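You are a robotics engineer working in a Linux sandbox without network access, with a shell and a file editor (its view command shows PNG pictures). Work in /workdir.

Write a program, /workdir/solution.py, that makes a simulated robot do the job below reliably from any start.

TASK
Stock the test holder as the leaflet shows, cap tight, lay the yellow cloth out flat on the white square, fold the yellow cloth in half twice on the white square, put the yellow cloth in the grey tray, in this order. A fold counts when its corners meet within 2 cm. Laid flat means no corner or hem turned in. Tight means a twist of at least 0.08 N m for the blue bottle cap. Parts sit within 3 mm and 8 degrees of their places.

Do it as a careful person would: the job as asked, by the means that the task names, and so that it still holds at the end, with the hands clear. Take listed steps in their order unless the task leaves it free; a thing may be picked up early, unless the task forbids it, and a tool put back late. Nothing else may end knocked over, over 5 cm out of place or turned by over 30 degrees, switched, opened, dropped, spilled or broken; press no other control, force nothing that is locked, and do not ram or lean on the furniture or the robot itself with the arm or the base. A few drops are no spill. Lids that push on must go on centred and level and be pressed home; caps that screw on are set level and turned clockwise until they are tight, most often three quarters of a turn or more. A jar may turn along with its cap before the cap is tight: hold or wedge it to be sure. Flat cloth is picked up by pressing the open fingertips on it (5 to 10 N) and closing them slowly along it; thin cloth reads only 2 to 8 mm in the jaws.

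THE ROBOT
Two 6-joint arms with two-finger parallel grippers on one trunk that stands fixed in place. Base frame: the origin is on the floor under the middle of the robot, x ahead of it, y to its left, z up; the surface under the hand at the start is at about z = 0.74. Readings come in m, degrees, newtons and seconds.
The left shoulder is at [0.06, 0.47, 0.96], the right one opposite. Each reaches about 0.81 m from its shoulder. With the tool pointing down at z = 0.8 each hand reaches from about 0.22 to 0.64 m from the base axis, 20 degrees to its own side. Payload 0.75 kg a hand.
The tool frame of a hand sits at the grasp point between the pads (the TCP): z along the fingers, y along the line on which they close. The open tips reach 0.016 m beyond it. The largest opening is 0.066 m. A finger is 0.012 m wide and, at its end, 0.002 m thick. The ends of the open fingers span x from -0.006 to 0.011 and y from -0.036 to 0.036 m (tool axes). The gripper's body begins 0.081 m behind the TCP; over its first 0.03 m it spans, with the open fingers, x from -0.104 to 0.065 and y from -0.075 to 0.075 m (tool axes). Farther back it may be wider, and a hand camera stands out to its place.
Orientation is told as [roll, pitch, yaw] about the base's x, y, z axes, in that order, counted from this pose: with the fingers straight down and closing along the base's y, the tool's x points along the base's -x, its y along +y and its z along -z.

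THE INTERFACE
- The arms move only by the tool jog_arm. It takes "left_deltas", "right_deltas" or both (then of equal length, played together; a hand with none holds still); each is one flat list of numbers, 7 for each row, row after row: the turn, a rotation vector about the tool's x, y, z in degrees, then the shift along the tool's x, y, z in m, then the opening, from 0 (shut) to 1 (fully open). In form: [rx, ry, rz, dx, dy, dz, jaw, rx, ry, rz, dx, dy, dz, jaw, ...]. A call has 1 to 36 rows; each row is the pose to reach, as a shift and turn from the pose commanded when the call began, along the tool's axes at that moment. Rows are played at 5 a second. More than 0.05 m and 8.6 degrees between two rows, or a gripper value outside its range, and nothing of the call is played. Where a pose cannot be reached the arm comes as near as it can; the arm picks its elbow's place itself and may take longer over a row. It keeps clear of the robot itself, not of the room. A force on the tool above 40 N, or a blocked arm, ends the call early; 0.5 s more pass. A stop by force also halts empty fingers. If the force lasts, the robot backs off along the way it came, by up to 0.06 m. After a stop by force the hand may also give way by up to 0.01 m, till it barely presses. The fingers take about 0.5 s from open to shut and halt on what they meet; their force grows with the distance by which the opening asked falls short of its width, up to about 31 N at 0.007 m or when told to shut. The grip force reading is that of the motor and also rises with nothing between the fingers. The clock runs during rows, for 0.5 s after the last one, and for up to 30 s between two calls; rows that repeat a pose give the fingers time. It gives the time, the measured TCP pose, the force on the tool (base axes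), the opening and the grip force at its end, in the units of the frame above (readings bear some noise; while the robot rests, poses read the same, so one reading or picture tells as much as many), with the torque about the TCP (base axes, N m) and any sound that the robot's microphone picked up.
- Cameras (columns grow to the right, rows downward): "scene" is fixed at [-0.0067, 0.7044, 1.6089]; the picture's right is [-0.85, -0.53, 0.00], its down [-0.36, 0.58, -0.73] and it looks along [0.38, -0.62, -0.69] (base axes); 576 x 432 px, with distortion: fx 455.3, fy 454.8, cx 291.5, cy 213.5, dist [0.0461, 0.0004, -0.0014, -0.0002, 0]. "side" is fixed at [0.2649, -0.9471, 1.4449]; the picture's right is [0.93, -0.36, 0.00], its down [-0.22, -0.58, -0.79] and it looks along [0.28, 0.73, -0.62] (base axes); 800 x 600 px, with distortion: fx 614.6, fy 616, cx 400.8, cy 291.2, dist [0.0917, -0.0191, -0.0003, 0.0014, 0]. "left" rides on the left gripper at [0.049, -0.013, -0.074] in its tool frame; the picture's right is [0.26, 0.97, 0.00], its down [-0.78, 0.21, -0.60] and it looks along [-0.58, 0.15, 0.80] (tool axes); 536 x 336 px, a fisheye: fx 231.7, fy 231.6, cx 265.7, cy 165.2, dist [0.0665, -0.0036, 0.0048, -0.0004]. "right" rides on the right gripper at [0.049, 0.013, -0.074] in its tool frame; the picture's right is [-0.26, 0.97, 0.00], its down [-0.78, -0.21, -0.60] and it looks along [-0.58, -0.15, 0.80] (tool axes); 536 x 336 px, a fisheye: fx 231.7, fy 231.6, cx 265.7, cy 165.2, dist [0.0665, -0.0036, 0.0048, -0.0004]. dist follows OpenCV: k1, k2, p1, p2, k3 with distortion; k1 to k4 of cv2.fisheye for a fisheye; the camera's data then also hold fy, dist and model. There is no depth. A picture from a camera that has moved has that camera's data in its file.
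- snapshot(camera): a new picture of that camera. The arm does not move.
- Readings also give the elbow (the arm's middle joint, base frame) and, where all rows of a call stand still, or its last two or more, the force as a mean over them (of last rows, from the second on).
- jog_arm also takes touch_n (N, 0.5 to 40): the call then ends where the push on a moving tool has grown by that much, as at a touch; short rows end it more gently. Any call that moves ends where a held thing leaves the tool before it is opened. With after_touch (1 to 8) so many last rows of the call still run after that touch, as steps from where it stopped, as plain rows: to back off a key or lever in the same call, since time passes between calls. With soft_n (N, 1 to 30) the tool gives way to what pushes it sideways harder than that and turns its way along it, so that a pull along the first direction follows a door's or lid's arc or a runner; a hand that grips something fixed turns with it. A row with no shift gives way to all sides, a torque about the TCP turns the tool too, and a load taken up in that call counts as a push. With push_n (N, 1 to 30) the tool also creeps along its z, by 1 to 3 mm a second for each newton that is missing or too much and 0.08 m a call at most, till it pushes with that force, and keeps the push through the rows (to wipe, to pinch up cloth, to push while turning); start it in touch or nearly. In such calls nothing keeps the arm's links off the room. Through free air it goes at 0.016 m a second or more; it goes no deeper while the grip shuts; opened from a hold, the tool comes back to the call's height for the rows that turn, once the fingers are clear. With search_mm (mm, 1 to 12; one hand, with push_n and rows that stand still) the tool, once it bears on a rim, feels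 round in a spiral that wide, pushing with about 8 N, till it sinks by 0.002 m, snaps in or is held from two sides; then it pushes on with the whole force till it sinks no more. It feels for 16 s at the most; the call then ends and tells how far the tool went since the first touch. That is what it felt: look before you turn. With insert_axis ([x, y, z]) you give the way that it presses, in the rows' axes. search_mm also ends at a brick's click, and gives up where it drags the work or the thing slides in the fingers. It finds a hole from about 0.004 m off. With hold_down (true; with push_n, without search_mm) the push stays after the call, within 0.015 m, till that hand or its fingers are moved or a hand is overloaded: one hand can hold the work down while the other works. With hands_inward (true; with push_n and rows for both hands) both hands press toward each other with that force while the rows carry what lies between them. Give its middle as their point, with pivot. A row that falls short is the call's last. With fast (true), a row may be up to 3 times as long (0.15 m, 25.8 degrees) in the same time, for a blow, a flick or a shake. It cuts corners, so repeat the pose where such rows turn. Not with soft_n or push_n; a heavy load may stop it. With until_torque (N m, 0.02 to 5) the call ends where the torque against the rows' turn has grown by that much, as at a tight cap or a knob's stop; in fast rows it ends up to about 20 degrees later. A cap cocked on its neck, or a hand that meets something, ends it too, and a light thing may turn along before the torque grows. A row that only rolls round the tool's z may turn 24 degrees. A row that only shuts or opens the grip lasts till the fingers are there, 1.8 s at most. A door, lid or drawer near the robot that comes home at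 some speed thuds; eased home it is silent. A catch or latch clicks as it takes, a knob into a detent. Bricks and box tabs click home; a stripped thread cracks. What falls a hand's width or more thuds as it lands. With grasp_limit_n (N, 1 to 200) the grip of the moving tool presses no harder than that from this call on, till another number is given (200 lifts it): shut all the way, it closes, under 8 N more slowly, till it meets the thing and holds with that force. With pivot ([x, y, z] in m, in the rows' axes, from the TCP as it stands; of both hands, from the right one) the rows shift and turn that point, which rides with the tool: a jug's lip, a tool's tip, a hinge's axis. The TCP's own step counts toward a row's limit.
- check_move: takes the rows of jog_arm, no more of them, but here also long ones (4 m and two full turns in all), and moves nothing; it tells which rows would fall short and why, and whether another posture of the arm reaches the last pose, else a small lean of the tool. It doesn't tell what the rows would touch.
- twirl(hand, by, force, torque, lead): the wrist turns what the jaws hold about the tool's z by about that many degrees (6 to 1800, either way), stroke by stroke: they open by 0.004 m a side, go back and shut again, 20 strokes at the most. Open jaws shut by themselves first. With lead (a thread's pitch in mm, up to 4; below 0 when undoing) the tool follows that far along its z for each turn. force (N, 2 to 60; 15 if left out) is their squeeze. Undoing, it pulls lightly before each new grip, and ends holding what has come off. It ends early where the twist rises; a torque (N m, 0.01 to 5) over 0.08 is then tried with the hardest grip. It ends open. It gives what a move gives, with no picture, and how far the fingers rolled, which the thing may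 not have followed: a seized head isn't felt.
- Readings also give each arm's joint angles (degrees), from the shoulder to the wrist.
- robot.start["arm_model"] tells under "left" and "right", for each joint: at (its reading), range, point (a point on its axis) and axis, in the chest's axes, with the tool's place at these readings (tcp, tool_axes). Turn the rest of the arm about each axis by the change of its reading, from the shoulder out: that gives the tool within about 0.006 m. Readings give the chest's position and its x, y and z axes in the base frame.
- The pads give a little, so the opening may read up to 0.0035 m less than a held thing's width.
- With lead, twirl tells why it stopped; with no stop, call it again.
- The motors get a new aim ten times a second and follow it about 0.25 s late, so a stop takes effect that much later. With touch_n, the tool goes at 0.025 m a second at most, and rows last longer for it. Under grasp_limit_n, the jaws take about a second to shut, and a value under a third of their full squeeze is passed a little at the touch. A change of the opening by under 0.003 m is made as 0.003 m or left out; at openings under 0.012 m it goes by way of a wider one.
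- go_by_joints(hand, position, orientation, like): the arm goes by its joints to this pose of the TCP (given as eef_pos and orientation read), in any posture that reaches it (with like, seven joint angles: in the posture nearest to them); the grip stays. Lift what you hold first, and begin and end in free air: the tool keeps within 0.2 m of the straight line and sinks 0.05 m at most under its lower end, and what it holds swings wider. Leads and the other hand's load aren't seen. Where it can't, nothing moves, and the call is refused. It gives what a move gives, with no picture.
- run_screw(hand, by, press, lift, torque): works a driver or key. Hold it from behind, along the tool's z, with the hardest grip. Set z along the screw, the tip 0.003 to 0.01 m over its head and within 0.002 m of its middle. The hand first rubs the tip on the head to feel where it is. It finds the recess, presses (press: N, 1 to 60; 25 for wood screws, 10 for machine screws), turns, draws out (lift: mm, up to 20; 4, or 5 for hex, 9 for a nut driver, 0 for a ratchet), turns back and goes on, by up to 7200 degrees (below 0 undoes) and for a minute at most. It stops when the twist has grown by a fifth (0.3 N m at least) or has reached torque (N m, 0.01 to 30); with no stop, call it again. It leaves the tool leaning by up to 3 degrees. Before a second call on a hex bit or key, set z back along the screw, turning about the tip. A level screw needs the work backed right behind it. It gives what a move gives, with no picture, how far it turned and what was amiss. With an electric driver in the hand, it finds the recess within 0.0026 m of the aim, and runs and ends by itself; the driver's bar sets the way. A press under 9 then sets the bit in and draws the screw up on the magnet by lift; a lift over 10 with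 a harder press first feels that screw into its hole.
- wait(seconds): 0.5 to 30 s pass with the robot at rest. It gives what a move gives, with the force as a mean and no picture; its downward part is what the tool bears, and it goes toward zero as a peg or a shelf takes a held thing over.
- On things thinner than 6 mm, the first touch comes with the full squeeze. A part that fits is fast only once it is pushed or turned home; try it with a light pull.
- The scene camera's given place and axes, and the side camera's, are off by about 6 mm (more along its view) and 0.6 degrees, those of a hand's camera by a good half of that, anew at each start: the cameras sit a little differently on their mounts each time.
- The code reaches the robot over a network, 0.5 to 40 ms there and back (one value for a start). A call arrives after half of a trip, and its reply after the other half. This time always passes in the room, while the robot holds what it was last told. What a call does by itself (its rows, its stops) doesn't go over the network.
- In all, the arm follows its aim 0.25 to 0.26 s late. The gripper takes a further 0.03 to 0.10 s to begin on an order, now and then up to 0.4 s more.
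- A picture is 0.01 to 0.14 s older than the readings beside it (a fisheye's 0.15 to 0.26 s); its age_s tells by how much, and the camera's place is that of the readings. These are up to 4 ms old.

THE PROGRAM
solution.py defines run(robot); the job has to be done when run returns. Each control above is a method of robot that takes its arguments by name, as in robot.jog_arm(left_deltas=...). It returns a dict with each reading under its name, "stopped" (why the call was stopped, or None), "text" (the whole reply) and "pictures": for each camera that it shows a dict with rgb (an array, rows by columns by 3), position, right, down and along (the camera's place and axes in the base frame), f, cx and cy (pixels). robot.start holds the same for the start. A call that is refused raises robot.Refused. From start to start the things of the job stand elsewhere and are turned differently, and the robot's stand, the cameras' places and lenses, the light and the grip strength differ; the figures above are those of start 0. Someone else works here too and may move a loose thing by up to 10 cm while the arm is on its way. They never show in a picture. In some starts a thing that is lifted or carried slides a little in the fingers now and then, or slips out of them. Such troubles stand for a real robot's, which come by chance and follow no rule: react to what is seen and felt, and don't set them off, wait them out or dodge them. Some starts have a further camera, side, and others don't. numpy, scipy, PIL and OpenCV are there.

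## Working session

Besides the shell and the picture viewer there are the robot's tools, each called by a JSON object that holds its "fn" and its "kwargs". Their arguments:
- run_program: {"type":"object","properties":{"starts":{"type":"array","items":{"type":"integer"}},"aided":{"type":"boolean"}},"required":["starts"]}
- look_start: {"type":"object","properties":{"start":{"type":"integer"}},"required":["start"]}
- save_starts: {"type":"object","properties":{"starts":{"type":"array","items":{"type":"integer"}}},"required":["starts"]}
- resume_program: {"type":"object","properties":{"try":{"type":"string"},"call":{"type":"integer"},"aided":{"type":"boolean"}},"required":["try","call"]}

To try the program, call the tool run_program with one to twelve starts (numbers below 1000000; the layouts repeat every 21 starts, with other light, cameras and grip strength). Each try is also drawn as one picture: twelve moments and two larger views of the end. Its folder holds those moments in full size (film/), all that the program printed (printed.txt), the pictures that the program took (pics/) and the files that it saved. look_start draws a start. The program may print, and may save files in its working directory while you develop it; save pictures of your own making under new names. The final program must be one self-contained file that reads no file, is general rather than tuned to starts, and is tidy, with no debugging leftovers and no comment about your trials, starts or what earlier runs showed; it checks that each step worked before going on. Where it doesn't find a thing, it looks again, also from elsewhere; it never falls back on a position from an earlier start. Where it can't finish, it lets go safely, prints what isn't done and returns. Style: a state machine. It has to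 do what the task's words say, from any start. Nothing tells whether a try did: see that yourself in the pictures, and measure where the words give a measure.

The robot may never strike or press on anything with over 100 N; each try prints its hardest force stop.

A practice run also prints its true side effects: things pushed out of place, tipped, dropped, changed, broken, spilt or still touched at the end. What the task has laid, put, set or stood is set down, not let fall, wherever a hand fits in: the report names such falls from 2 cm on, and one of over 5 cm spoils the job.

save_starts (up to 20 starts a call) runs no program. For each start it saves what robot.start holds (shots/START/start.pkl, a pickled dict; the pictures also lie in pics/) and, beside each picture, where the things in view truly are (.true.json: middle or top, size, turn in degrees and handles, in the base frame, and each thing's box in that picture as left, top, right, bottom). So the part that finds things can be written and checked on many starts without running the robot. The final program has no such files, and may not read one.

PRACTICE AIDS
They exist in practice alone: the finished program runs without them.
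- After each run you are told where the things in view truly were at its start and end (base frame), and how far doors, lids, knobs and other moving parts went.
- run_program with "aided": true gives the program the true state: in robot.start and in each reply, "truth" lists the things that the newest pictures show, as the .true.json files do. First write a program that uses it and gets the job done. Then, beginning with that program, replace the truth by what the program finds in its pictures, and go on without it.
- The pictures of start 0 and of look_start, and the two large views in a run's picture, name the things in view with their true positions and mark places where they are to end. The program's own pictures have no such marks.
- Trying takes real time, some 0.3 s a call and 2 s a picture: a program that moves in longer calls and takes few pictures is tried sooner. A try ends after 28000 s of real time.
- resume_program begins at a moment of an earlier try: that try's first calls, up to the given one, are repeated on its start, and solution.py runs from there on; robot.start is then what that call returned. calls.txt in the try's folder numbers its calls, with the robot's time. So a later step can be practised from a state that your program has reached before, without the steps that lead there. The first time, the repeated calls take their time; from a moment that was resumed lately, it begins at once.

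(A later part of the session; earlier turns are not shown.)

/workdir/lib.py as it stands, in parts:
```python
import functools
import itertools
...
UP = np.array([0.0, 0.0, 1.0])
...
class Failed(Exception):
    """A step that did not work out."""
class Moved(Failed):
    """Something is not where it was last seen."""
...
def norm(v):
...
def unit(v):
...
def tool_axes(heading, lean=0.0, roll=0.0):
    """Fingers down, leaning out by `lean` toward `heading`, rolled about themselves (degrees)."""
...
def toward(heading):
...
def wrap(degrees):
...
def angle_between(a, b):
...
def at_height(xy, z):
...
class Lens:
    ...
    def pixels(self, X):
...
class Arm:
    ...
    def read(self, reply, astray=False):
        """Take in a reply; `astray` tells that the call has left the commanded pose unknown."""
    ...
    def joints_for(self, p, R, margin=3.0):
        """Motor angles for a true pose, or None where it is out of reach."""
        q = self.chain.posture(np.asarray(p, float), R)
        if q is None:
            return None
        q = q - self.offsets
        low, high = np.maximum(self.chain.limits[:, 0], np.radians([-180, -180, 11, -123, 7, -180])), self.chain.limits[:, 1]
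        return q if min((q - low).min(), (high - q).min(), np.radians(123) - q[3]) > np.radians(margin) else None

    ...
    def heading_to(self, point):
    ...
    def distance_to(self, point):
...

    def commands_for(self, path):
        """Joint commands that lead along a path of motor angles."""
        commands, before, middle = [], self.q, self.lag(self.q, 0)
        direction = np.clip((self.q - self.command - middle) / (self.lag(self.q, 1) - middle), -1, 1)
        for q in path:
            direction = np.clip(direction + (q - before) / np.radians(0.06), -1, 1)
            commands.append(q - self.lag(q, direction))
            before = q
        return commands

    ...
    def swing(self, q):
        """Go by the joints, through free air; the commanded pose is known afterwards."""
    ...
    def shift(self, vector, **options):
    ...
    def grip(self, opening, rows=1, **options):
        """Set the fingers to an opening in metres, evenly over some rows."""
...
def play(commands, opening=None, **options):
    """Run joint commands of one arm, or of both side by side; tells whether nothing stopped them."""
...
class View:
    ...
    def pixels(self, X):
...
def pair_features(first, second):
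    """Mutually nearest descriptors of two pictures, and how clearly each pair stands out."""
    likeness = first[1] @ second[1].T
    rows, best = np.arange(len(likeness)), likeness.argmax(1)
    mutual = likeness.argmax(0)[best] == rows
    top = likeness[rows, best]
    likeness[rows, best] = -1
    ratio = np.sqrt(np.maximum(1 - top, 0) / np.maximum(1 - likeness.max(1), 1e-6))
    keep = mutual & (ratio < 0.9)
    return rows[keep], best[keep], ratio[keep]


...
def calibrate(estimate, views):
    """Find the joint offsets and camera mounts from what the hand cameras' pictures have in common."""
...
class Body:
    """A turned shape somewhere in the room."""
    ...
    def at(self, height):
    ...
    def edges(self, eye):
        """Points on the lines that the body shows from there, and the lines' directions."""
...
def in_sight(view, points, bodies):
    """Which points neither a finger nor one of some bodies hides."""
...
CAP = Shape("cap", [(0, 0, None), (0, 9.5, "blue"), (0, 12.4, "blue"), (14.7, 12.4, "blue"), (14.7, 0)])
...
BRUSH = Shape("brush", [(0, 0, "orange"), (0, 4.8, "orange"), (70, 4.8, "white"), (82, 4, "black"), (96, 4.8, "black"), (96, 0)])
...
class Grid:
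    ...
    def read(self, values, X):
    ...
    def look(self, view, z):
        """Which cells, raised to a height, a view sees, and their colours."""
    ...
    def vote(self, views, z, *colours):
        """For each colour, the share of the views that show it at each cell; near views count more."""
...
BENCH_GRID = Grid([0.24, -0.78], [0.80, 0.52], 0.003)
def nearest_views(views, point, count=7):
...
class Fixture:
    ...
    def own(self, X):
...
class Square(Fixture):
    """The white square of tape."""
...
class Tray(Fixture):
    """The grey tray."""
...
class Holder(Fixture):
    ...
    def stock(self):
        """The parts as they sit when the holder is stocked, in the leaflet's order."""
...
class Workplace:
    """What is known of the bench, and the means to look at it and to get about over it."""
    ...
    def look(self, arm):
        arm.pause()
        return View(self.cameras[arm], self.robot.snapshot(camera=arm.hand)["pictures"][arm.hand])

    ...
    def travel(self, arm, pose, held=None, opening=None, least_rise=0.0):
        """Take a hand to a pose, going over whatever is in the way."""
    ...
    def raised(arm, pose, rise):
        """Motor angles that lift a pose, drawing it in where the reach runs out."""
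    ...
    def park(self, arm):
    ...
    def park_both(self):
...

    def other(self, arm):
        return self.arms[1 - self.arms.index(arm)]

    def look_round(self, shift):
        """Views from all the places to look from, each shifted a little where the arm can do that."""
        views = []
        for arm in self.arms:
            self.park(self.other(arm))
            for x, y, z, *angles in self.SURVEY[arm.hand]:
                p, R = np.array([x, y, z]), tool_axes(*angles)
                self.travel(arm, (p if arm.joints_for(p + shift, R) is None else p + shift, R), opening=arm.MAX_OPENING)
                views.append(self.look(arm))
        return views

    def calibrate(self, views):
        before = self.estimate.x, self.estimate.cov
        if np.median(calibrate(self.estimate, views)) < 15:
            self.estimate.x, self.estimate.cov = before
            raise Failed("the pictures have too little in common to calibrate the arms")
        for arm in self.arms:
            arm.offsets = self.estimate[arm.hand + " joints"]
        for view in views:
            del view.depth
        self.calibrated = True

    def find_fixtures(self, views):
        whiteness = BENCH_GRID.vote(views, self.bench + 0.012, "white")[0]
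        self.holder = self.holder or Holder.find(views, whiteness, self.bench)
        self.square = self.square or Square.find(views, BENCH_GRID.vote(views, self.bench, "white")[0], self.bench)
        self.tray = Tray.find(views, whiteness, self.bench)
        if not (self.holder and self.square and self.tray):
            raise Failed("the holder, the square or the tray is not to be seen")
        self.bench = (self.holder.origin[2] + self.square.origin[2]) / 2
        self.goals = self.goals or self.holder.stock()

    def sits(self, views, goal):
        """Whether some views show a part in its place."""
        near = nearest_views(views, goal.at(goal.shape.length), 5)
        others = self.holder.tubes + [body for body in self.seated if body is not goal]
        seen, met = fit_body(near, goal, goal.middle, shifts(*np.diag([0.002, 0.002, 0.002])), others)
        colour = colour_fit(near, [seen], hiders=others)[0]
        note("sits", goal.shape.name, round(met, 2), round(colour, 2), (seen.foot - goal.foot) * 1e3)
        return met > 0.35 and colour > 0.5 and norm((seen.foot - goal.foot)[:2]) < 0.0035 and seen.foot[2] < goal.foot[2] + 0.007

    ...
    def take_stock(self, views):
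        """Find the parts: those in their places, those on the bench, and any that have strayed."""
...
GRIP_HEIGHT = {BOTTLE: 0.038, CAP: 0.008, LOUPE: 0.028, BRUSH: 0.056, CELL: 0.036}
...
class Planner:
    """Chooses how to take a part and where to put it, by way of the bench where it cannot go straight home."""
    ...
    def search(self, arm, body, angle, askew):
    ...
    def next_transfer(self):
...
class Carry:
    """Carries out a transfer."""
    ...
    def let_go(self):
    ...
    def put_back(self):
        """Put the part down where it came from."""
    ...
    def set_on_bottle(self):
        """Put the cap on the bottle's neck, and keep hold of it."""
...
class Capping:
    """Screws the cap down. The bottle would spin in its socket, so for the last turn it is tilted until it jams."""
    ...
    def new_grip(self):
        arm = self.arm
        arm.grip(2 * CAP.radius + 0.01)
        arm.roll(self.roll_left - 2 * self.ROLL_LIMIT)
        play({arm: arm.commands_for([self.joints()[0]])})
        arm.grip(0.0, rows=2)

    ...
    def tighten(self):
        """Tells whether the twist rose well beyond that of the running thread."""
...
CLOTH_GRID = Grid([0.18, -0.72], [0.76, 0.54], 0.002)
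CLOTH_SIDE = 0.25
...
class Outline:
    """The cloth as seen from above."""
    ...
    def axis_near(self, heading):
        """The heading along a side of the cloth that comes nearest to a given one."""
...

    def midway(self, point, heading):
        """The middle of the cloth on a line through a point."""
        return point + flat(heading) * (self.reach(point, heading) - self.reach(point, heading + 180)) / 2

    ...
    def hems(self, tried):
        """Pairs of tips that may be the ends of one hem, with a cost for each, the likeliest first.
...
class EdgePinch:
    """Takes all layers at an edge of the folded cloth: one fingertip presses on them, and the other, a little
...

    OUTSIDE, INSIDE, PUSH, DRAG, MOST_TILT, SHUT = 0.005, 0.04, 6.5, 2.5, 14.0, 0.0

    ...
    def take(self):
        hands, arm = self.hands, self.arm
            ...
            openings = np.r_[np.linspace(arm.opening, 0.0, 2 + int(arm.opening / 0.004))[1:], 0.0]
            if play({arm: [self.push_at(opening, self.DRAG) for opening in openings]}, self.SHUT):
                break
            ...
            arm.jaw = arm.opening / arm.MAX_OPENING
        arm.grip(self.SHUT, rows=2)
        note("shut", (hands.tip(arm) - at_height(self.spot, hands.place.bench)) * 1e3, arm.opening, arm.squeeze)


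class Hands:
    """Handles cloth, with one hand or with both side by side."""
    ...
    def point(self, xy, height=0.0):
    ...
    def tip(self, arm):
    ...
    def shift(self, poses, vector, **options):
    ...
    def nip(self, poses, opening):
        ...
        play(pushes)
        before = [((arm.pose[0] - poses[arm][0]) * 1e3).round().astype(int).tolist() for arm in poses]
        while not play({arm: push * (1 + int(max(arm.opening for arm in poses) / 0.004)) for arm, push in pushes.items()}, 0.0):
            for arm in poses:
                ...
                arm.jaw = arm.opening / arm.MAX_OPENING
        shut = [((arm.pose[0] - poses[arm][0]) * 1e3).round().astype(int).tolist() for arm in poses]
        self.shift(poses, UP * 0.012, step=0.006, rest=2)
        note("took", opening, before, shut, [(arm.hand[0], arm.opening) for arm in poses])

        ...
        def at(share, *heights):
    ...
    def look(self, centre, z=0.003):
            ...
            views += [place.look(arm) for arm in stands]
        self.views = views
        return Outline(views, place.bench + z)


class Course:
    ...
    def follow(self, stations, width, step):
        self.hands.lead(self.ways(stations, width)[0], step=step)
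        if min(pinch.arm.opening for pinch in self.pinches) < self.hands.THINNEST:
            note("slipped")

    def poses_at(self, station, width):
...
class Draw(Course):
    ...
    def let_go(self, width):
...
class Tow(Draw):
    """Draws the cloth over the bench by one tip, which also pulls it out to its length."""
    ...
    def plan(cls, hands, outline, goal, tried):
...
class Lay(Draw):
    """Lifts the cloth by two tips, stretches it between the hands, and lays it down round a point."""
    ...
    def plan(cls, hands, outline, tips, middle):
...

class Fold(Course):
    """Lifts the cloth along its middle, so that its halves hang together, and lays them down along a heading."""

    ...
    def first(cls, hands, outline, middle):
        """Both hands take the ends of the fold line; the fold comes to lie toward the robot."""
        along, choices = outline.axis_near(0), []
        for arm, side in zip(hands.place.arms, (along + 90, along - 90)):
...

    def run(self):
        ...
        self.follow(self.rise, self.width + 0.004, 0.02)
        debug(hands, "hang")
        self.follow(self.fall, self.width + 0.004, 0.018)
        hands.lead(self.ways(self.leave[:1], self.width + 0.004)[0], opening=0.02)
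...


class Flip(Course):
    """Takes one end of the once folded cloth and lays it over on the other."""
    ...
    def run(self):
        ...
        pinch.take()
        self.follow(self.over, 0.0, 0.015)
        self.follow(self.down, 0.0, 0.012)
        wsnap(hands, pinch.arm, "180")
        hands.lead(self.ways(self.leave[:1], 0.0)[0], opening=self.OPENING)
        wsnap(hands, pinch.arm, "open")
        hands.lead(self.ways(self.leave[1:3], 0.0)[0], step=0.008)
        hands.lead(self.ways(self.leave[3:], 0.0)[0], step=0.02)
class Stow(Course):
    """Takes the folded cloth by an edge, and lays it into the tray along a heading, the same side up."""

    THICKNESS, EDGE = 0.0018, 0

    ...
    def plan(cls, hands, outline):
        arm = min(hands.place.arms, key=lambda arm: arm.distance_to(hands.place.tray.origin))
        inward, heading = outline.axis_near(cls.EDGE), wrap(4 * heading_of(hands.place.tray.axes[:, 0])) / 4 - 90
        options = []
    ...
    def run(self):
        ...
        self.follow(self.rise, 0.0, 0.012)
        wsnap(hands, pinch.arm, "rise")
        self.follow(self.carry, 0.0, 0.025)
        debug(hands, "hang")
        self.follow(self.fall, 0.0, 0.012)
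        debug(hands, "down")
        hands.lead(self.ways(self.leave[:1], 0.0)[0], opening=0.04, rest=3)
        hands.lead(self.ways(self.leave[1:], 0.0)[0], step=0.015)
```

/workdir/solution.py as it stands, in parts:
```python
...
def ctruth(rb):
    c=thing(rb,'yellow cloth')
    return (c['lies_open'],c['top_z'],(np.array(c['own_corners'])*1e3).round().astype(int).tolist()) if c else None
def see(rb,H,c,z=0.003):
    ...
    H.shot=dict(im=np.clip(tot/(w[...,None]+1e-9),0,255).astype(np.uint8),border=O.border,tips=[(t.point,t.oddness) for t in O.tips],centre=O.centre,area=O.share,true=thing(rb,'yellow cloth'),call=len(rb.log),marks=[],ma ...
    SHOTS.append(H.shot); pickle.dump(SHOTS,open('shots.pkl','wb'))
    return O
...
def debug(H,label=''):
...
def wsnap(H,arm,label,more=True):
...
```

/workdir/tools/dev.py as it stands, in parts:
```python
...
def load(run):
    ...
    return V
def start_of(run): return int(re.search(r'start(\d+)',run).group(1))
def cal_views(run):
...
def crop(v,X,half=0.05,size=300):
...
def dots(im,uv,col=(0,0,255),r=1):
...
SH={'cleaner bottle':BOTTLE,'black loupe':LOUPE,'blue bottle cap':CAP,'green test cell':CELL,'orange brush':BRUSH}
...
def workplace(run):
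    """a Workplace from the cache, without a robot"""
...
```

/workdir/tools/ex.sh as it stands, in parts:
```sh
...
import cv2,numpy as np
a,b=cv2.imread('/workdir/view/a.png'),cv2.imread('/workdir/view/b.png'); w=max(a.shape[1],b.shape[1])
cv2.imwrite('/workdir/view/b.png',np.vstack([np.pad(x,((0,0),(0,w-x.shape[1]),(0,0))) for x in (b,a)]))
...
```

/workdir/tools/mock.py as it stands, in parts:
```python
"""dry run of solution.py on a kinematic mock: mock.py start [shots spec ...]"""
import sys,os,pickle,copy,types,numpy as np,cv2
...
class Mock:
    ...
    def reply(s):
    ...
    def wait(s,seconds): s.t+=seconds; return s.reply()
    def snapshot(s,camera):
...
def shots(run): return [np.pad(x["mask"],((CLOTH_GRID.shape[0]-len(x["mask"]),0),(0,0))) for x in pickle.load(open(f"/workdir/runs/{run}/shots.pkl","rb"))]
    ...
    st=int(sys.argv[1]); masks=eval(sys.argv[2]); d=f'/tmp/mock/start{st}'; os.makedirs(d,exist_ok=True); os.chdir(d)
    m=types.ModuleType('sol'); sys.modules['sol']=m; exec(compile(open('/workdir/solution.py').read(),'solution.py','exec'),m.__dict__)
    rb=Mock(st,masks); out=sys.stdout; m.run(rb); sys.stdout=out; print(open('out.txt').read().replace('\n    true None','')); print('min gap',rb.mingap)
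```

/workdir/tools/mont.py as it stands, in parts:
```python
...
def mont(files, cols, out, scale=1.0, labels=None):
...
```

```bash
cd /workdir && python3 - <<'E'
def sub(path,old,new,count=1):
    s=open(path).read(); assert old in s,(path,old[:60]); open(path,'w').write(s.replace(old,new,count))
def cut(path,start,end,new):
    s=open(path).read(); i=s.index(start); j=s.index(end,i) if end else len(s); open(path,'w').write(s[:i]+new+s[j:])
sub('src/a_geometry.py','import functools','import contextlib\nimport functools')
p='src/f_room.py'
sub(p,'near = nearest_views(views, goal.at(goal.shape.length), 5)','near = nearest_views(views, goal.at(goal.shape.length), 5) or views')
sub(p,'''    def other(self, arm):''','''    def free(self, arm):
        """Set down what a hand holds where it is, and raise the hand."""
        if arm.astray:
            arm.swing(arm.q)
        if arm.jaw < 0.05 and arm.opening > 0.001:
            with contextlib.suppress(Failed):
                arm.shift(UP * min(self.bench + 0.025 - arm.pose[0][2], 0.0), step=0.01, touch_n=10)
            arm.grip(max(arm.opening + 0.012, 0.03), rows=3)
        path = self.raised(arm, arm.pose, min(self.bench + 0.16 - arm.pose[0][2], 0.06))
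        if path:
            play({arm: arm.commands_for(path)})

    def other(self, arm):''')
p='src/i_cloth.py'
sub(p,'''    def midway(self''','''    def folds(self):
        """How many times the cloth is neatly folded in half: 0 if it lies flat, None if it is in disorder."""
        widths = np.array([self.widths(self.axis_near(0) + turn) for turn in (0, 90)])
        halved = widths.mean(1) < 0.75 * CLOTH_SIDE
        least, most = np.where(halved, 0.115, 0.238), np.where(halved, 0.141 if halved.all() else 0.138, 0.27)
        neat = np.all((least < widths.min(1)) & (widths.max(1) < most)) and self.gaps.max() < 0.016
        return int(halved.sum()) if neat and (halved.any() or self.share > 1.0) else None

    def midway(self''')
sub(p,'OUTSIDE, INSIDE, PUSH, DRAG, MOST_TILT, SHUT = 0.005, 0.04, 6.5, 2.5, 14.0, 0.0','OUTSIDE, INSIDE, PUSH, DRAG, MOST_TILT = 0.005, 0.04, 6.5, 2.5, 14.0')
sub(p,'for opening in openings]}, self.SHUT):','for opening in openings]}, 0.0):')
sub(p,'arm.grip(self.SHUT, rows=2)','arm.grip(0.0, rows=2)')
sub(p,'''        before = [((arm.pose[0] - poses[arm][0]) * 1e3).round().astype(int).tolist() for arm in poses]
''','')
sub(p,'''        shut = [((arm.pose[0] - poses[arm][0]) * 1e3).round().astype(int).tolist() for arm in poses]
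''','')
sub(p,'note("took", opening, before, shut, [(arm.hand[0], arm.opening) for arm in poses])','note("took", opening, [(arm.hand[0], arm.opening) for arm in poses])')
sub(p,'''        self.views = views
        return Outline(views, place.bench + z)
''','''        note(views=views)
        return Outline(views, place.bench + z)

    def find(self, spots, z):
        """The cloth's whole outline, looked for at one place after another."""
        for spot in spots:
            with contextlib.suppress(Moved):
                outline = self.look(spot, z)
                return outline if outline.whole else self.look(outline.centre, z)
        raise Moved("the cloth is not to be seen")
''')
sub(p,'''        if min(pinch.arm.opening for pinch in self.pinches) < self.hands.THINNEST:
            note("slipped")
''','''        note(*["slipped"] * int(min(pinch.arm.opening for pinch in self.pinches) < self.hands.THINNEST))
''')
sub(p,'''        debug(hands, "hang")
        self.follow(self.fall, self.width + 0.004''','''        self.follow(self.fall, self.width + 0.004''')
sub(p,'''        wsnap(hands, pinch.arm, "180")\n''','')
sub(p,'''        wsnap(hands, pinch.arm, "open")\n''','')
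sub(p,'''        wsnap(hands, pinch.arm, "rise")\n''','''        note(snap=pinch.arm)\n''')
sub(p,'''        debug(hands, "hang")\n''','')
sub(p,'''        debug(hands, "down")\n''','')
sub(p,'THICKNESS, EDGE = 0.0018, 0','THICKNESS = 0.0016')
sub(p,'outline.axis_near(cls.EDGE)','outline.axis_near(0)')
sub(p,'''        self.follow(self.over, 0.0, 0.015)
''','''        self.follow(self.over, 0.0, 0.015)
        note(snap=pinch.arm)
''')
sub(p,'''class Fold(Course):''','''class Spreading:
    """Chooses the steps that lead to a flat cloth on the square. It is opened up where both hands reach it well."""

    def __init__(self, hands):
        self.hands, self.tried = hands, []
        square = hands.place.square.origin[:2]
        self.home = np.array([min(square[0], 0.45), min(square[1] - 0.05, 0.04)])
        for share in np.linspace(0, 1, 5):
            self.aim = square - [0.02 * share, 0.006 + 0.016 * share]
            if hands.pose(hands.place.arms[1], hands.point(self.aim - [0.0, 0.1]), 90, True)[1]:
                break

    def best_lay(self, outline):
        """The likeliest way to lay the cloth out by one of its hems, and where it will then lie."""
        best = np.inf, None, None
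        for cost, *tips in outline.hems(self.tried)[:5]:
            if cost > min(best[0] - 1, 7):
                break
            for middle in [self.aim] * int(cost < 2.2 and outline.share > 0.7) + [self.home]:
                with contextlib.suppress(Failed):
                    lay = Lay.plan(self.hands, outline, tips, middle)
                    best = min(best, (cost + 0.4 * lay.cost - 0.5 * (middle is self.aim), lay, middle), key=lambda option: option[0])
                    break
        return best[1:]

    def step(self, outline):
        """Do the next step. Gives where the cloth should then be."""
        course, middle = self.best_lay(outline) if norm(outline.centre - self.home) < 0.13 or outline.share > 0.6 else (None, None)
        if course is None:
            middle = self.home if norm(outline.centre - self.home) > 0.05 else self.home + [0.0, 0.08]
            course = Tow.plan(self.hands, outline, middle, self.tried)
        note(course=course)
        self.tried += [pinch.spot for pinch in course.pinches]
        course.run()
        self.tried = [self.hands.tip(pinch.arm)[:2] for pinch in course.pinches]
        return middle


class Fold(Course):''')
E
cat > src/j_job.py <<'E'


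# ---------------------------------------------------------------- the job

class Job:
    """The state machine. Each state does one step, checks it, and gives the state that follows.

    survey -> choose_part -> pick_up -> (set_down | seat | put_cap_on -> tighten_cap) -> check_part -> choose_part ...
    -> inspect_cloth -> (spread | fold | fold_again | stow) -> inspect_cloth ... -> check_holder -> finish

    A fault in any state leads to recover, and from there to a new look at the bench or at the cloth.
    """

    MOST_SURVEYS, MOST_CLOTH_LOOKS = 12, 40
    SURVEY_SHIFTS = np.array([[0.0, 0.0, 0.0], [-0.02, 0.04, 0.01], [0.01, -0.04, 0.02]])

    def __init__(self, robot):
        self.place = Workplace(robot)
        self.hands = Hands(self.place)
        self.goal = self.carry = self.spreading = self.outline = self.cloth_at = None
        self.cap_tight = self.stowed = False
        self.folds = -1
        self.surveys = self.misses = self.cloth_looks = 0

    def run(self):
        state = self.survey
        while state:
            note(state=state)
            try:
                state = state()
            except Exception as fault:
                print(f"{state.__name__.replace('_', ' ')}: {fault}")
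                note(fault=fault)
                state = self.recover

    def open_goals(self):
        return [goal for goal in self.place.goals if goal not in self.place.seated or goal.shape is CAP and not self.cap_tight]

    @property
    def stocked(self):
        return bool(self.place.goals) and not self.open_goals()

    # ---- the holder

    def survey(self):
        place = self.place
        if self.surveys == self.MOST_SURVEYS:
            return self.finish
        self.surveys += 1
        views = place.look_round(self.SURVEY_SHIFTS[(self.surveys - 1) % len(self.SURVEY_SHIFTS)])
        if not place.calibrated:
            place.calibrate(views)
        place.find_fixtures(views)
        place.take_stock(views)
        self.cap_tight &= place.goals[1] in place.seated
        self.spreading = self.spreading or Spreading(self.hands)
        if place.heap.any():
            self.cloth_at = np.median(BENCH_GRID.xy[place.heap > 0], axis=0)
        note(survey=self)
        return self.choose_part

    def choose_part(self):
        """Plan the next carry for the first part of the leaflet that is not yet in its place."""
        place = self.place
        if self.stocked:
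            return self.inspect_cloth
        self.goal = goal = self.open_goals()[0]
        if goal in place.seated:
            place.seated.remove(goal)
            place.loose.append(Body(CAP, goal.at(0.002)))
        parts = sorted((part for part in place.loose if part.shape is goal.shape), key=lambda part: norm(part.middle - goal.foot))
        for spare_cloth, part in itertools.product((True, False) if self.misses else (True,), parts):
            with contextlib.suppress(Failed):
                self.carry = Carry(place, Planner(place, part, goal, spare_cloth).next_transfer())
                note(carry=self.carry)
                return self.pick_up
        self.misses += 1
        print(f"the {goal.shape.name} is " + ("out of reach" if parts else "not to be seen"))
        return self.survey if self.misses % 2 else self.uncover

    def uncover(self):
        """Draw the cloth aside, for a part may lie under it or too near it."""
        outline, home = self.hands.find(self.cloth_spots(), 0.003), self.spreading.home
        Tow.plan(self.hands, outline, home if norm(outline.centre - home) > 0.12 else home - [0.06, 0.22], []).run()
        return self.survey

    def pick_up(self):
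        transfer = self.carry.transfer
        self.carry.pick_up()
        self.misses = 0
        if transfer.target is not self.goal:
            return self.set_down
        if self.goal.shape is not CAP:
            return self.seat
        return self.tighten_cap if norm(transfer.part.foot - self.goal.foot) < 0.003 else self.put_cap_on

    def set_down(self):
        self.carry.set_down()
        return self.choose_part

    def seat(self):
        self.carry.seat()
        return self.check_part

    def put_cap_on(self):
        self.carry.set_on_bottle()
        return self.tighten_cap

    def tighten_cap(self):
        self.carry.held = None
        self.cap_tight = Capping(self.place, self.carry.arm).tighten()
        self.carry.let_go()
        return self.check_part

    def check_part(self):
        if not self.place.sits([self.place.look(self.carry.arm)], self.goal):
            raise Moved(f"the {self.goal.shape.name} is not seen in its place")
        self.place.seated.append(self.goal)
        if self.goal.shape is CAP and not self.cap_tight:
            raise Failed("the cap is not tight yet")
        return self.choose_part

    # ---- the cloth

    def cloth_spots(self):
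        square, tray = self.place.square.origin[:2], self.place.tray.origin[:2]
        return [spot for spot in (self.cloth_at, (square + tray) / 2, square, tray) if spot is not None]

    def inspect_cloth(self):
        """See what stage the cloth has reached. Each fold counts only if the stage before it was seen on the square."""
        place = self.place
        if self.cloth_looks == self.MOST_CLOTH_LOOKS:
            return self.finish
        self.cloth_looks += 1
        place.heap[:] = 0.0
        self.outline = outline = self.hands.find(self.cloth_spots(), 0.003 + 0.002 * max(self.folds, 0))
        self.cloth_at, folds, corners = outline.centre, outline.folds(), self.hands.point(outline.box)
        on_square = np.abs(place.square.own(corners)[:, :2]).max() < Square.HALF + 0.012
        note(outline=outline, job=self)
        if folds == self.folds == 2:
            self.stowed = np.abs(place.tray.own(corners)[:, :2]).max() < Tray.HALF + 0.004
            return self.check_holder if self.stowed else self.stow
        self.stowed = False
        if folds is not None and folds <= self.folds + 1 and on_square:
            self.folds = folds
            return (self.fold, self.fold_again, self.stow)[folds]
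        self.folds = -1
        return self.spread

    def spread(self):
        self.cloth_at = self.spreading.step(self.outline)
        return self.inspect_cloth

    def fold(self):
        return self.follow(Fold.first(self.hands, self.outline, self.spreading.aim), self.outline.centre - [0.05, 0.0])

    def fold_again(self):
        return self.follow(Flip.plan(self.hands, self.outline), self.outline.centre - [0.0, 0.06])

    def stow(self):
        self.place.find_tray()
        return self.follow(Stow.plan(self.hands, self.outline), self.place.tray.origin[:2])

    def follow(self, course, end):
        note(course=course)
        course.run()
        self.cloth_at = end
        return self.inspect_cloth

    # ---- the end

    def check_holder(self):
        place = self.place
        views = place.look_from(place.arms[1], place.stands_at_holder())
        place.seated = [goal for goal in place.goals if place.sits(views, goal)]
        return self.finish if self.stocked else self.survey

    def put_down(self):
        if self.carry and self.carry.held:
            with contextlib.suppress(Exception):
                self.carry.put_back()
            self.carry.held = None
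        for arm in self.place.arms:
            with contextlib.suppress(Exception):
                self.place.free(arm)

    def recover(self):
        self.put_down()
        return self.inspect_cloth if self.stocked else self.survey

    def finish(self):
        self.put_down()
        with contextlib.suppress(Exception):
            self.place.park_both()
        steps = {"stock the test holder": self.place.goals and len(self.place.seated) == len(self.place.goals),
                 "tighten the cap": self.cap_tight, "lay the cloth out flat": self.folds >= 0,
                 "fold the cloth twice": self.folds == 2, "put the cloth in the tray": self.stowed}
        left = [step for step, done in steps.items() if not done]
        print("Not done: " + ", ".join(left) if left else "The job is done.")


def run(robot):
    Job(robot).run()
E
python3 - <<'E'
def sub(path,old,new,count=1):
    s=open(path).read(); assert old in s,(path,old[:60]); open(path,'w').write(s.replace(old,new,count))
def cut(path,start,end,new):
    s=open(path).read(); i=s.index(start); j=s.index(end,i) if end else len(s); open(path,'w').write(s[:i]+new+s[j:])
p='/workdir/src/f_room.py'
cut(p,'    def look_round(self, shift):','    def calibrate(self','''    def look_from(self, arm, poses):
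        self.park(self.other(arm))
        views = []
        for pose in poses:
            self.travel(arm, pose, opening=arm.MAX_OPENING)
            views.append(self.look(arm))
        return views

    def look_round(self, shift):
        """Views from all the places to look from, each shifted a little where the arm can do that."""
        views = []
        for arm in self.arms:
            poses = [(np.array(stand[:3]), tool_axes(*stand[3:])) for stand in self.SURVEY[arm.hand]]
            views += self.look_from(arm, [(p if arm.joints_for(p + shift, R) is None else p + shift, R) for p, R in poses])
        return views

    def look_at(self, point):
        """Views of a point from three sides, by the nearer hand."""
        arm = min(self.arms, key=lambda arm: arm.distance_to(point))
        out, poses = arm.heading_to(point), []
        for aside in (0.1, 0.0, -0.1):
            way = at_height(point - arm.chain.shoulder, 0.0) - toward(out) * 0.04 + toward(out + 90) * aside
            p = at_height(arm.chain.shoulder + unit(way) * np.clip(norm(way), 0.3, 0.48), self.bench + 0.22)
            poses.append((p, tool_axes(out - 300 * aside, 14)))
        return self.look_from(arm, poses)

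''')
sub(p,'''    def sits(self''','''    def find_tray(self):
        """Make sure of the tray's place."""
        views = self.look_at(self.tray.origin)
        tray = Tray.find(views, BENCH_GRID.vote(views, self.bench + 0.012, "white")[0], self.bench)
        if tray is None:
            self.find_fixtures(self.look_round(0.0))
        else:
            note("tray", (tray.origin - self.tray.origin) * 1e3)
            self.tray = tray

    def sits(self''')
sub('/workdir/src/j_job.py','place.look_from(place.arms[1], place.stands_at_holder())','place.look_at(place.holder.origin)')
E
cat > exp/dbg.py <<'E'


# ---- dev harness
import pickle, traceback, os, re, sys, time
np.set_printoptions(precision=3,suppress=True,linewidth=190,legacy='1.25') if int(np.__version__.split('.')[0])>1 else np.set_printoptions(precision=3,suppress=True,linewidth=190)
class Rec:
    def __init__(s,robot):
        s._r=robot; s.start=robot.start; s.Refused=robot.Refused; s.log=[]; s.tag=''; s.things={}; s.t=0; s.see(robot.start)
    def see(s,r):
        s.t=r.get('t',s.t)
        if r.get('truth') and r.get('pictures'): s.truth=r['truth']
    def __getattr__(s,name):
        if name=='truth': return None
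        f=getattr(s._r,name)
        def call(**kw):
            try: r=f(**kw)
            except s.Refused as e:
                s.log.append((name,kw,{'refused':str(e)},s.tag)); raise
            q=dict(r); q['pictures']={c:{k:(cv2.imencode('.png',v)[1] if k=='rgb' else v) for k,v in p.items()} for c,p in r.get('pictures',{}).items()}
            if name!='snapshot' and not q['pictures']: q.pop('truth',None)
            s.see(r); s.log.append((name,kw,q,s.tag)); return r
        return call
    def save(s): pickle.dump((s.start,s.log),open('log.pkl','wb'))
D=type('D',(),dict(rb=None,views=[],shots=[],job=None,states=[]))
def thing(name):
    r=[t for t in D.rb.truth or [] if t['name']==name]
    return r[0] if r else None
def mm(x): return (np.array(x)*1e3).round().astype(int).tolist()
def cloth_truth():
    c=thing('yellow cloth')
    if not c: return None
    C=np.array(c['own_corners']); d=sorted(norm(C[i]-C[j]) for i in range(4) for j in range(i)); e=sorted(norm((C[i]-C[j])[:2]) for i in range(4) for j in range(i))
    return 'open',c['lies_open'],'top',mm(c['top_z']-.74),'d3',mm(d),'dxy',mm(e),'z',mm(C[:,2]-.74)
def snapshot_job(job):
    """all that is needed to go on from here in a resumed run"""
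    W=job.place; b=lambda x:(x.shape.name,x.foot,x.axis)
    return dict(x=W.estimate.x,cov=W.estimate.cov,bench=W.bench,clutter=W.clutter.astype(np.float16),heap=W.heap.astype(np.float16),bare=W.bare,fix=[(k.origin,k.axes) for k in (W.holder,W.tray,W.square)],
        loose=[b(x) for x in W.loose],seated=[W.goals.index(g) for g in W.seated],jaws=[a.jaw for a in W.arms],commands=[(a.command,a.astray) for a in W.arms],tried=list(job.spreading.tried),
        job={k:getattr(job,k) for k in ('cap_tight','stowed','folds','surveys','misses','cloth_looks','cloth_at')})
def restore(job,c):
    W=job.place; W.estimate.x,W.estimate.cov=c['x'],c['cov']; W.calibrated=True
    for a in W.arms: a.offsets=W.estimate[a.hand+' joints']
    W.bench,W.clutter,W.heap,W.bare=c['bench'],c['clutter'].astype(float),c['heap'].astype(float),c['bare']
    W.holder,W.tray,W.square=[k(*v) for k,v in zip((Holder,Tray,Square),c['fix'])]
    W.loose=[Body({s.name:s for s in GRIP_HEIGHT}[n],f_,a_) for n,f_,a_ in c['loose']]
    W.goals=W.holder.stock(); W.seated=[W.goals[k] for k in c['seated']]
    job.__dict__.update(c['job']); job.spreading=Spreading(job.hands); job.spreading.tried=list(c['tried'])
def note(*a,views=None,state=None,fault=None,survey=None,carry=None,course=None,outline=None,job=None,snap=None):
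    rb=D.rb
    if a: print('     ',*a)
    if views: D.views=views
    if state:
        rb.tag=state.__name__; J=state.__self__
        if rb.tag in ('choose_part','inspect_cloth','survey') and J.spreading:
            D.states.append((len(rb.log)+D.base,round(rb.t,1),rb.tag,snapshot_job(J)))
    if fault: print('FAULT',len(rb.log)+D.base,[(a.hand[0],a.reply['stopped'][:70]) for a in D.job.place.arms if a.reply.get('stopped')]); (isinstance(fault,Failed) or traceback.print_exc(file=sys.stdout))
    if survey:
        W=survey.place; print(len(rb.log)+D.base,rb.t,'SURVEY bench',round(W.bench,4),'sq',mm(W.square.origin[:2]),'aim',mm(survey.spreading.aim),'tray',mm(W.tray.origin[:2]),'seated',len(W.seated),' '.join(f"{b.shape.name}{mm(b.middle)}{round(angle_between(b.axis,UP)) or ''}" for b in W.loose).replace(', ',','))
    if carry:
        T=carry.transfer; print(len(rb.log)+D.base,rb.t,T.part.shape.name,T.arm.hand,mm(T.part.middle),'direct' if T.target is D.job.goal else mm(T.target.middle),'lean',[round(angle_between(x[1][:,2],-UP)) for x in (T.pick,T.place)],'askew',round(abs(90-angle_between(T.part.axis,T.pick[1][:,1]))))
    if course:
        C=course; print('  ',type(C).__name__,round(C.cost,1),[(p.arm.hand[0],mm(p.spot),round(wrap(p.heading))) for p in C.pinches],'turn',round(C.turn),'way',getattr(C,'way',''))
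        if D.shots: D.shots[-1]['marks']+=[(p.spot,p.heading) for p in C.pinches]
    if snap: t=rb.tag; rb.tag='snap'; rb.snapshot(camera=snap.hand); rb.tag=t
    if outline:
        O=outline; a=O.axis_near(0); W=job.place
        print(len(rb.log)+D.base,rb.t,'CLOTH',O.folds(),round(O.share,2),'' if O.whole else 'PART',mm(O.centre),round(a),mm(O.widths(a)),mm(O.widths(a+90)),'gaps',mm(O.gaps),'sq',mm(np.abs(W.square.own(at_height(O.box,0))[:,:2]).max()),'tray',mm(np.abs(W.tray.own(at_height(O.box,0))[:,:2]).max()),'\n    true',*cloth_truth() or '')
        g=CLOTH_GRID; tot=np.zeros(g.shape+(3,)); w=np.zeros(g.shape)
        for v in D.views:
            seen,rgb=g.look(v,W.bench+.003); k=(0.3/norm(at_height(g.xy[seen],.74)-v.t))**8; tot[seen]+=rgb*k[:,None]; w[seen]+=k
        D.shots.append(dict(im=np.clip(tot/(w[...,None]+1e-9),0,255).astype(np.uint8),border=O.border,centre=O.centre,area=O.share,true=thing('yellow cloth'),call=len(rb.log)+D.base,marks=[],mask=O.mask))
    if state and os.path.exists('/workdir/exp/stop.txt'):
        try: stop=eval(open('/workdir/exp/stop.txt').read() or 'False',dict(globals(),J=state.__self__,S=state.__name__,t=rb.t))
        except Exception: stop=False
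        if stop: print('STOPPED'); raise KeyboardInterrupt
def run(robot):
    sys.stdout=open('out.txt','w',buffering=1); D.rb=rb=Rec(robot); D.base=0; st=int(re.search(r'start(\d+)',os.getcwd()).group(1))
    try:
        if robot.start['t']>1:
            import glob
            for f in sorted(glob.glob(f'/workdir/runs/*_start{st}/states.pkl'),reverse=True):
                start,S=pickle.load(open(f,'rb')); m=[x for x in S if abs(x[1]-robot.start['t'])<0.06]
                if m: break
            D.base,_,name,c=m[0]; rb.start=start; D.job=job=Job(rb); restore(job,c); r=rb.wait(seconds=0.5)
            for a,j,(cmd,astray) in zip(job.place.arms,c['jaws'],c['commands']): a.read(r); a.jaw,a.command,a.astray=j,cmd,astray
            print('RESUMED',f,name); first=getattr(job,name); survey=job.survey
            def once(): del job.survey; return first
            once.__self__=job; job.survey=once
        else: D.job=job=Job(rb)
        job.run()
    except BaseException: traceback.print_exc(file=sys.stdout,limit=0 if isinstance(sys.exc_info()[1],KeyboardInterrupt) else None)
    finally:
        print('END',len(rb.log)+D.base,rb.t); rb.save(); pickle.dump(D.shots,open('shots.pkl','wb')); pickle.dump((dict(rb.start),D.states),open('states.pkl','wb'))
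E
cat > tools/build.py <<'E'
"""build.py: lib.py only; build.py dev [files]: solution.py with the harness; build.py final: the clean program"""
import sys,glob,re
txt=''.join(open(p).read() for p in sorted(glob.glob('/workdir/src/[a-y]_*.py')))
open('/workdir/lib.py','w').write(txt+'\n\ndef note(*a,**k):\n    if a and VERBOSE: print("   ",*a)\nVERBOSE=False\n')
if len(sys.argv)>1:
    if sys.argv[1]=='final': txt=re.sub(r'^ *note\(.*\n','',txt,flags=re.M)
    else: txt+=''.join(open(a).read() for a in ['/workdir/exp/dbg.py']+sys.argv[2:])
    compile(txt,'solution.py','exec')
    open('/workdir/solution.py','w').write(txt)
E
python3 tools/build.py final && python3 tools/build.py dev && cat > /tmp/stock.py <<'E'
import sys; sys.path.insert(0,'/workdir/tools')
from dev import *
import lib
def prep(run,block):
    s,A,E,C,V=cal_views(run); W=workplace(run); W.goals=W.holder.stock(); W.seated=[]
    S=[v for v in V if v.tag=='survey']; B=[S[i:i+19] for i in range(0,len(S),19)][block]
    return W,B
if __name__=='__main__':
  for arg in sys.argv[1:]:
    run,block=arg.split(':'); W,B=prep(run,int(block)); t=time.process_time(); W.take_stock(B)
    T={(x['name'],tuple(x['centre'])):x for v in B for x in v.truth or [] if x['name'] in SH}.values()
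    o=[]
    for b in W.loose:
        x=min([x for x in T if SH[x['name']] is b.shape],key=lambda x:norm(x['centre']-b.middle)); o.append(f"{b.shape.name} {norm(x['centre']-b.middle)*1e3:.0f}mm {angle_between(b.axis,UP):.0f}/{x['tilt']}")
    print(arg,round(time.process_time()-t),'s seated',[g.shape.name for g in W.seated],o,flush=True)
    for g in W.goals:
        for b in W.loose:
            if b.shape is g.shape and g not in W.seated and (b.shape is BRUSH or abs(b.axis[2])<0.99):
                for spare in (True,False):
                    t=time.process_time()
                    try: X=Planner(W,b,g,spare).next_transfer(); print('    ',b.shape.name,spare,X.arm.hand,X.target is g or X.target.middle,round(abs(90-angle_between(X.part.axis,X.pick[1][:,1]))),round(time.process_time()-t,1)); break
                    except Failed as e: print('    ',e,round(time.process_time()-t,1))
E
python3 /tmp/stock.py 020_start4:1 020_start1:1 020_start7:1 020_start16:0 020_start14:1 020_start0:1
```

```text
020_start4:1 8 s seated ['bottle', 'cap'] ['cell 8mm 0/0', 'cell 6mm 0/0', 'cell 7mm 0/0', 'brush 6mm 90/90', 'loupe 319mm 90/69']
     no hand can get at the loupe 12.0
     no hand can get at the loupe 11.7
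     brush True right True 0 0.4
020_start1:1 6 s seated ['bottle', 'cap', 'loupe'] ['cell 7mm 0/0', 'cell 8mm 0/0', 'cell 7mm 0/0', 'brush 8mm 90/90']
     brush True left [0.35 0.16 0.74] 34 5.8
020_start7:1 6 s seated ['bottle', 'cap', 'loupe'] ['cell 1mm 0/0', 'cell 1mm 0/0', 'cell 1mm 0/0', 'brush 3mm 90/90']
     brush True left [0.53 0.04 0.75] 20 10.0
020_start16:0 10 s seated [] ['cell 6mm 0/0', 'cap 7mm 0/0', 'cell 6mm 0/0', 'cell 7mm 0/0', 'bottle 9mm 0/0', 'loupe 8mm 0/0', 'brush 6mm 90/90']
     brush True right True 0 0.3
020_start14:1 8 s seated ['bottle'] ['cell 8mm 0/0', 'cell 6mm 0/0', 'cell 7mm 0/0', 'loupe 8mm 0/0', 'brush 9mm 90/90', 'cap 954mm 180/7']
     brush True left [0.35 0.13 0.74] 34 5.7
020_start0:1 6 s seated ['bottle', 'cap'] ['cell 7mm 0/0', 'cell 7mm 0/0', 'brush 9mm 90/90', 'loupe 7mm 0/0', 'cell 8mm 0/0']
     brush True right [ 0.38 -0.11  0.75] 0 0.8
```

```bash
cd /workdir && cat > /tmp/stock2.py <<'E'
import sys; sys.path.insert(0,'/workdir/tools'); sys.path.insert(0,'/tmp')
from dev import *
import lib
from stock import prep
ims=[];L=[]
orig=lib.distinct
def spy(found,wanted,known):
    T=[x for v in B for x in v.truth or [] if x['name'] in SH]; o=[]; seen=[]
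    for s,b in sorted(found,key=lambda p:-p[0]):
        if s>0.2 and not any(c.shape is b.shape and norm(c.middle-b.middle)<0.02 for c in seen):
            seen.append(b); d=min([norm(x['centre']-b.middle) for x in T if SH[x['name']] is b.shape] or [1])
            o.append(f"{b.shape.name[:3]} {s:.2f}{'*' if d<0.012 else ''}"+(f'({angle_between(b.axis,UP):.0f})' if known else ''))
            if d>0.012 and s>0.3 or known and s>0.3:
                v=nearest_views(B,b.middle)[0]; im,f=crop(v,b.middle,0.05,200); P,_=b.edges(v.t); dots(im,f(v.pixels(P[in_sight(v,P,[b])]))); ims.append(im); L.append(arg[9:]+o[-1])
    if o: print(arg,'stray' if known else 'rest',', '.join(o),flush=True)
    return orig(found,wanted,known) if known or not FORCE else []
lib.distinct=spy
for arg in sys.argv[1:]:
    FORCE=arg.endswith('!'); run,block=arg.rstrip('!').split(':'); W,B=prep(run,int(block)); t=time.process_time(); W.take_stock(B); print('   cpu',round(time.process_time()-t))
mont(ims,8,'/workdir/view/b.png',labels=L)
E
python3 /tmp/stock2.py 020_start4:1! 020_start14:1! 020_start16:0 020_start17:0 020_start5:0 020_start2:0 020_start12:0 020_start19:0 020_start1:0 020_start9:0
```

```text
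020_start4:1! rest cel 0.94*, cel 0.87*, cel 0.83*, bru 0.68*, lou 0.36, lou 0.34, lou 0.26, lou 0.21
020_start4:1! stray cel 0.87*(0), cel 0.82*(1), cel 0.78*(0), bru 0.64*(91), lou 0.42(109), lou 0.41(62), lou 0.40(90), lou 0.21(55)
   cpu 18
020_start14:1! rest cel 0.90*, cel 0.89*, cel 0.89*, lou 0.72*, bru 0.67*, lou 0.49, lou 0.44, cap 0.42, cap 0.41, cap 0.41, cap 0.37, lou 0.25, lou 0.23, lou 0.21
020_start14:1! stray cel 0.88*(0), cel 0.87*(1), cel 0.86*(1), lou 0.68*(3), bru 0.67*(91), cap 0.66(71), cap 0.63(137), cap 0.63(57), cap 0.61*(169), lou 0.41(119), lou 0.29(73), lou 0.28(116), bru 0.22(138)
   cpu 23
020_start16:0 rest cel 0.92*, cap 0.90*, cel 0.89*, cel 0.84*, bot 0.73*, lou 0.73*, cap 0.49, cap 0.48, bru 0.48*, cap 0.48, bot 0.42, lou 0.26, bot 0.25, cap 0.22
   cpu 8
020_start17:0 rest cel 0.89*, cel 0.87*, cap 0.86*, cel 0.85*, bot 0.81*, lou 0.77*, bru 0.64*, cap 0.43, lou 0.40, cap 0.36, bot 0.34, lou 0.33, cap 0.31, bot 0.24, bot 0.23, lou 0.20
   cpu 7
020_start5:0 rest cel 0.89*, cap 0.88*, bot 0.84*, cel 0.84*, cel 0.73*, bru 0.64*, lou 0.60*, cap 0.39, cap 0.36, lou 0.35, bot 0.31, cap 0.23, bot 0.23, lou 0.22
   cpu 8
020_start2:0 rest bot 0.88, cel 0.88, cel 0.84, cel 0.80, lou 0.70, bru 0.63, cap 0.62, lou 0.47, cap 0.45, cap 0.36, lou 0.29, cap 0.27, bot 0.25, bot 0.25, lou 0.23, lou 0.22
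   cpu 8
020_start12:0 rest bot 0.91*, cel 0.91*, cel 0.90*, cel 0.89*, cap 0.84*, lou 0.72*, bru 0.61*, cap 0.56, lou 0.43, cap 0.41, cap 0.41, cap 0.39, lou 0.35, bot 0.32, bru 0.31, bot 0.30, bot 0.27, bot 0.27, bot 0.24
   cpu 8
020_start19:0 rest bot 0.90*, cap 0.89*, cel 0.88*, cel 0.87*, cel 0.74*, bru 0.72*, lou 0.62*, cap 0.46, cap 0.38, lou 0.35, bot 0.33, bot 0.32, lou 0.30, bru 0.27, lou 0.25
   cpu 8
020_start1:0 rest cel 0.90*, bot 0.89*, cel 0.86*, cap 0.85*, cel 0.84*, lou 0.66*, bru 0.63*, cap 0.48, cap 0.44, cap 0.42, lou 0.38, lou 0.38, lou 0.37, cap 0.34, bot 0.32, bot 0.30, bot 0.27, bot 0.26
   cpu 9
020_start9:0 rest cel 0.92*, bot 0.92*, cel 0.92*, cel 0.90*, cap 0.85*, lou 0.77*, bru 0.65*, cap 0.55, lou 0.48, cap 0.41, bot 0.36, cap 0.32, lou 0.31, cel 0.24, bot 0.20
   cpu 13
```

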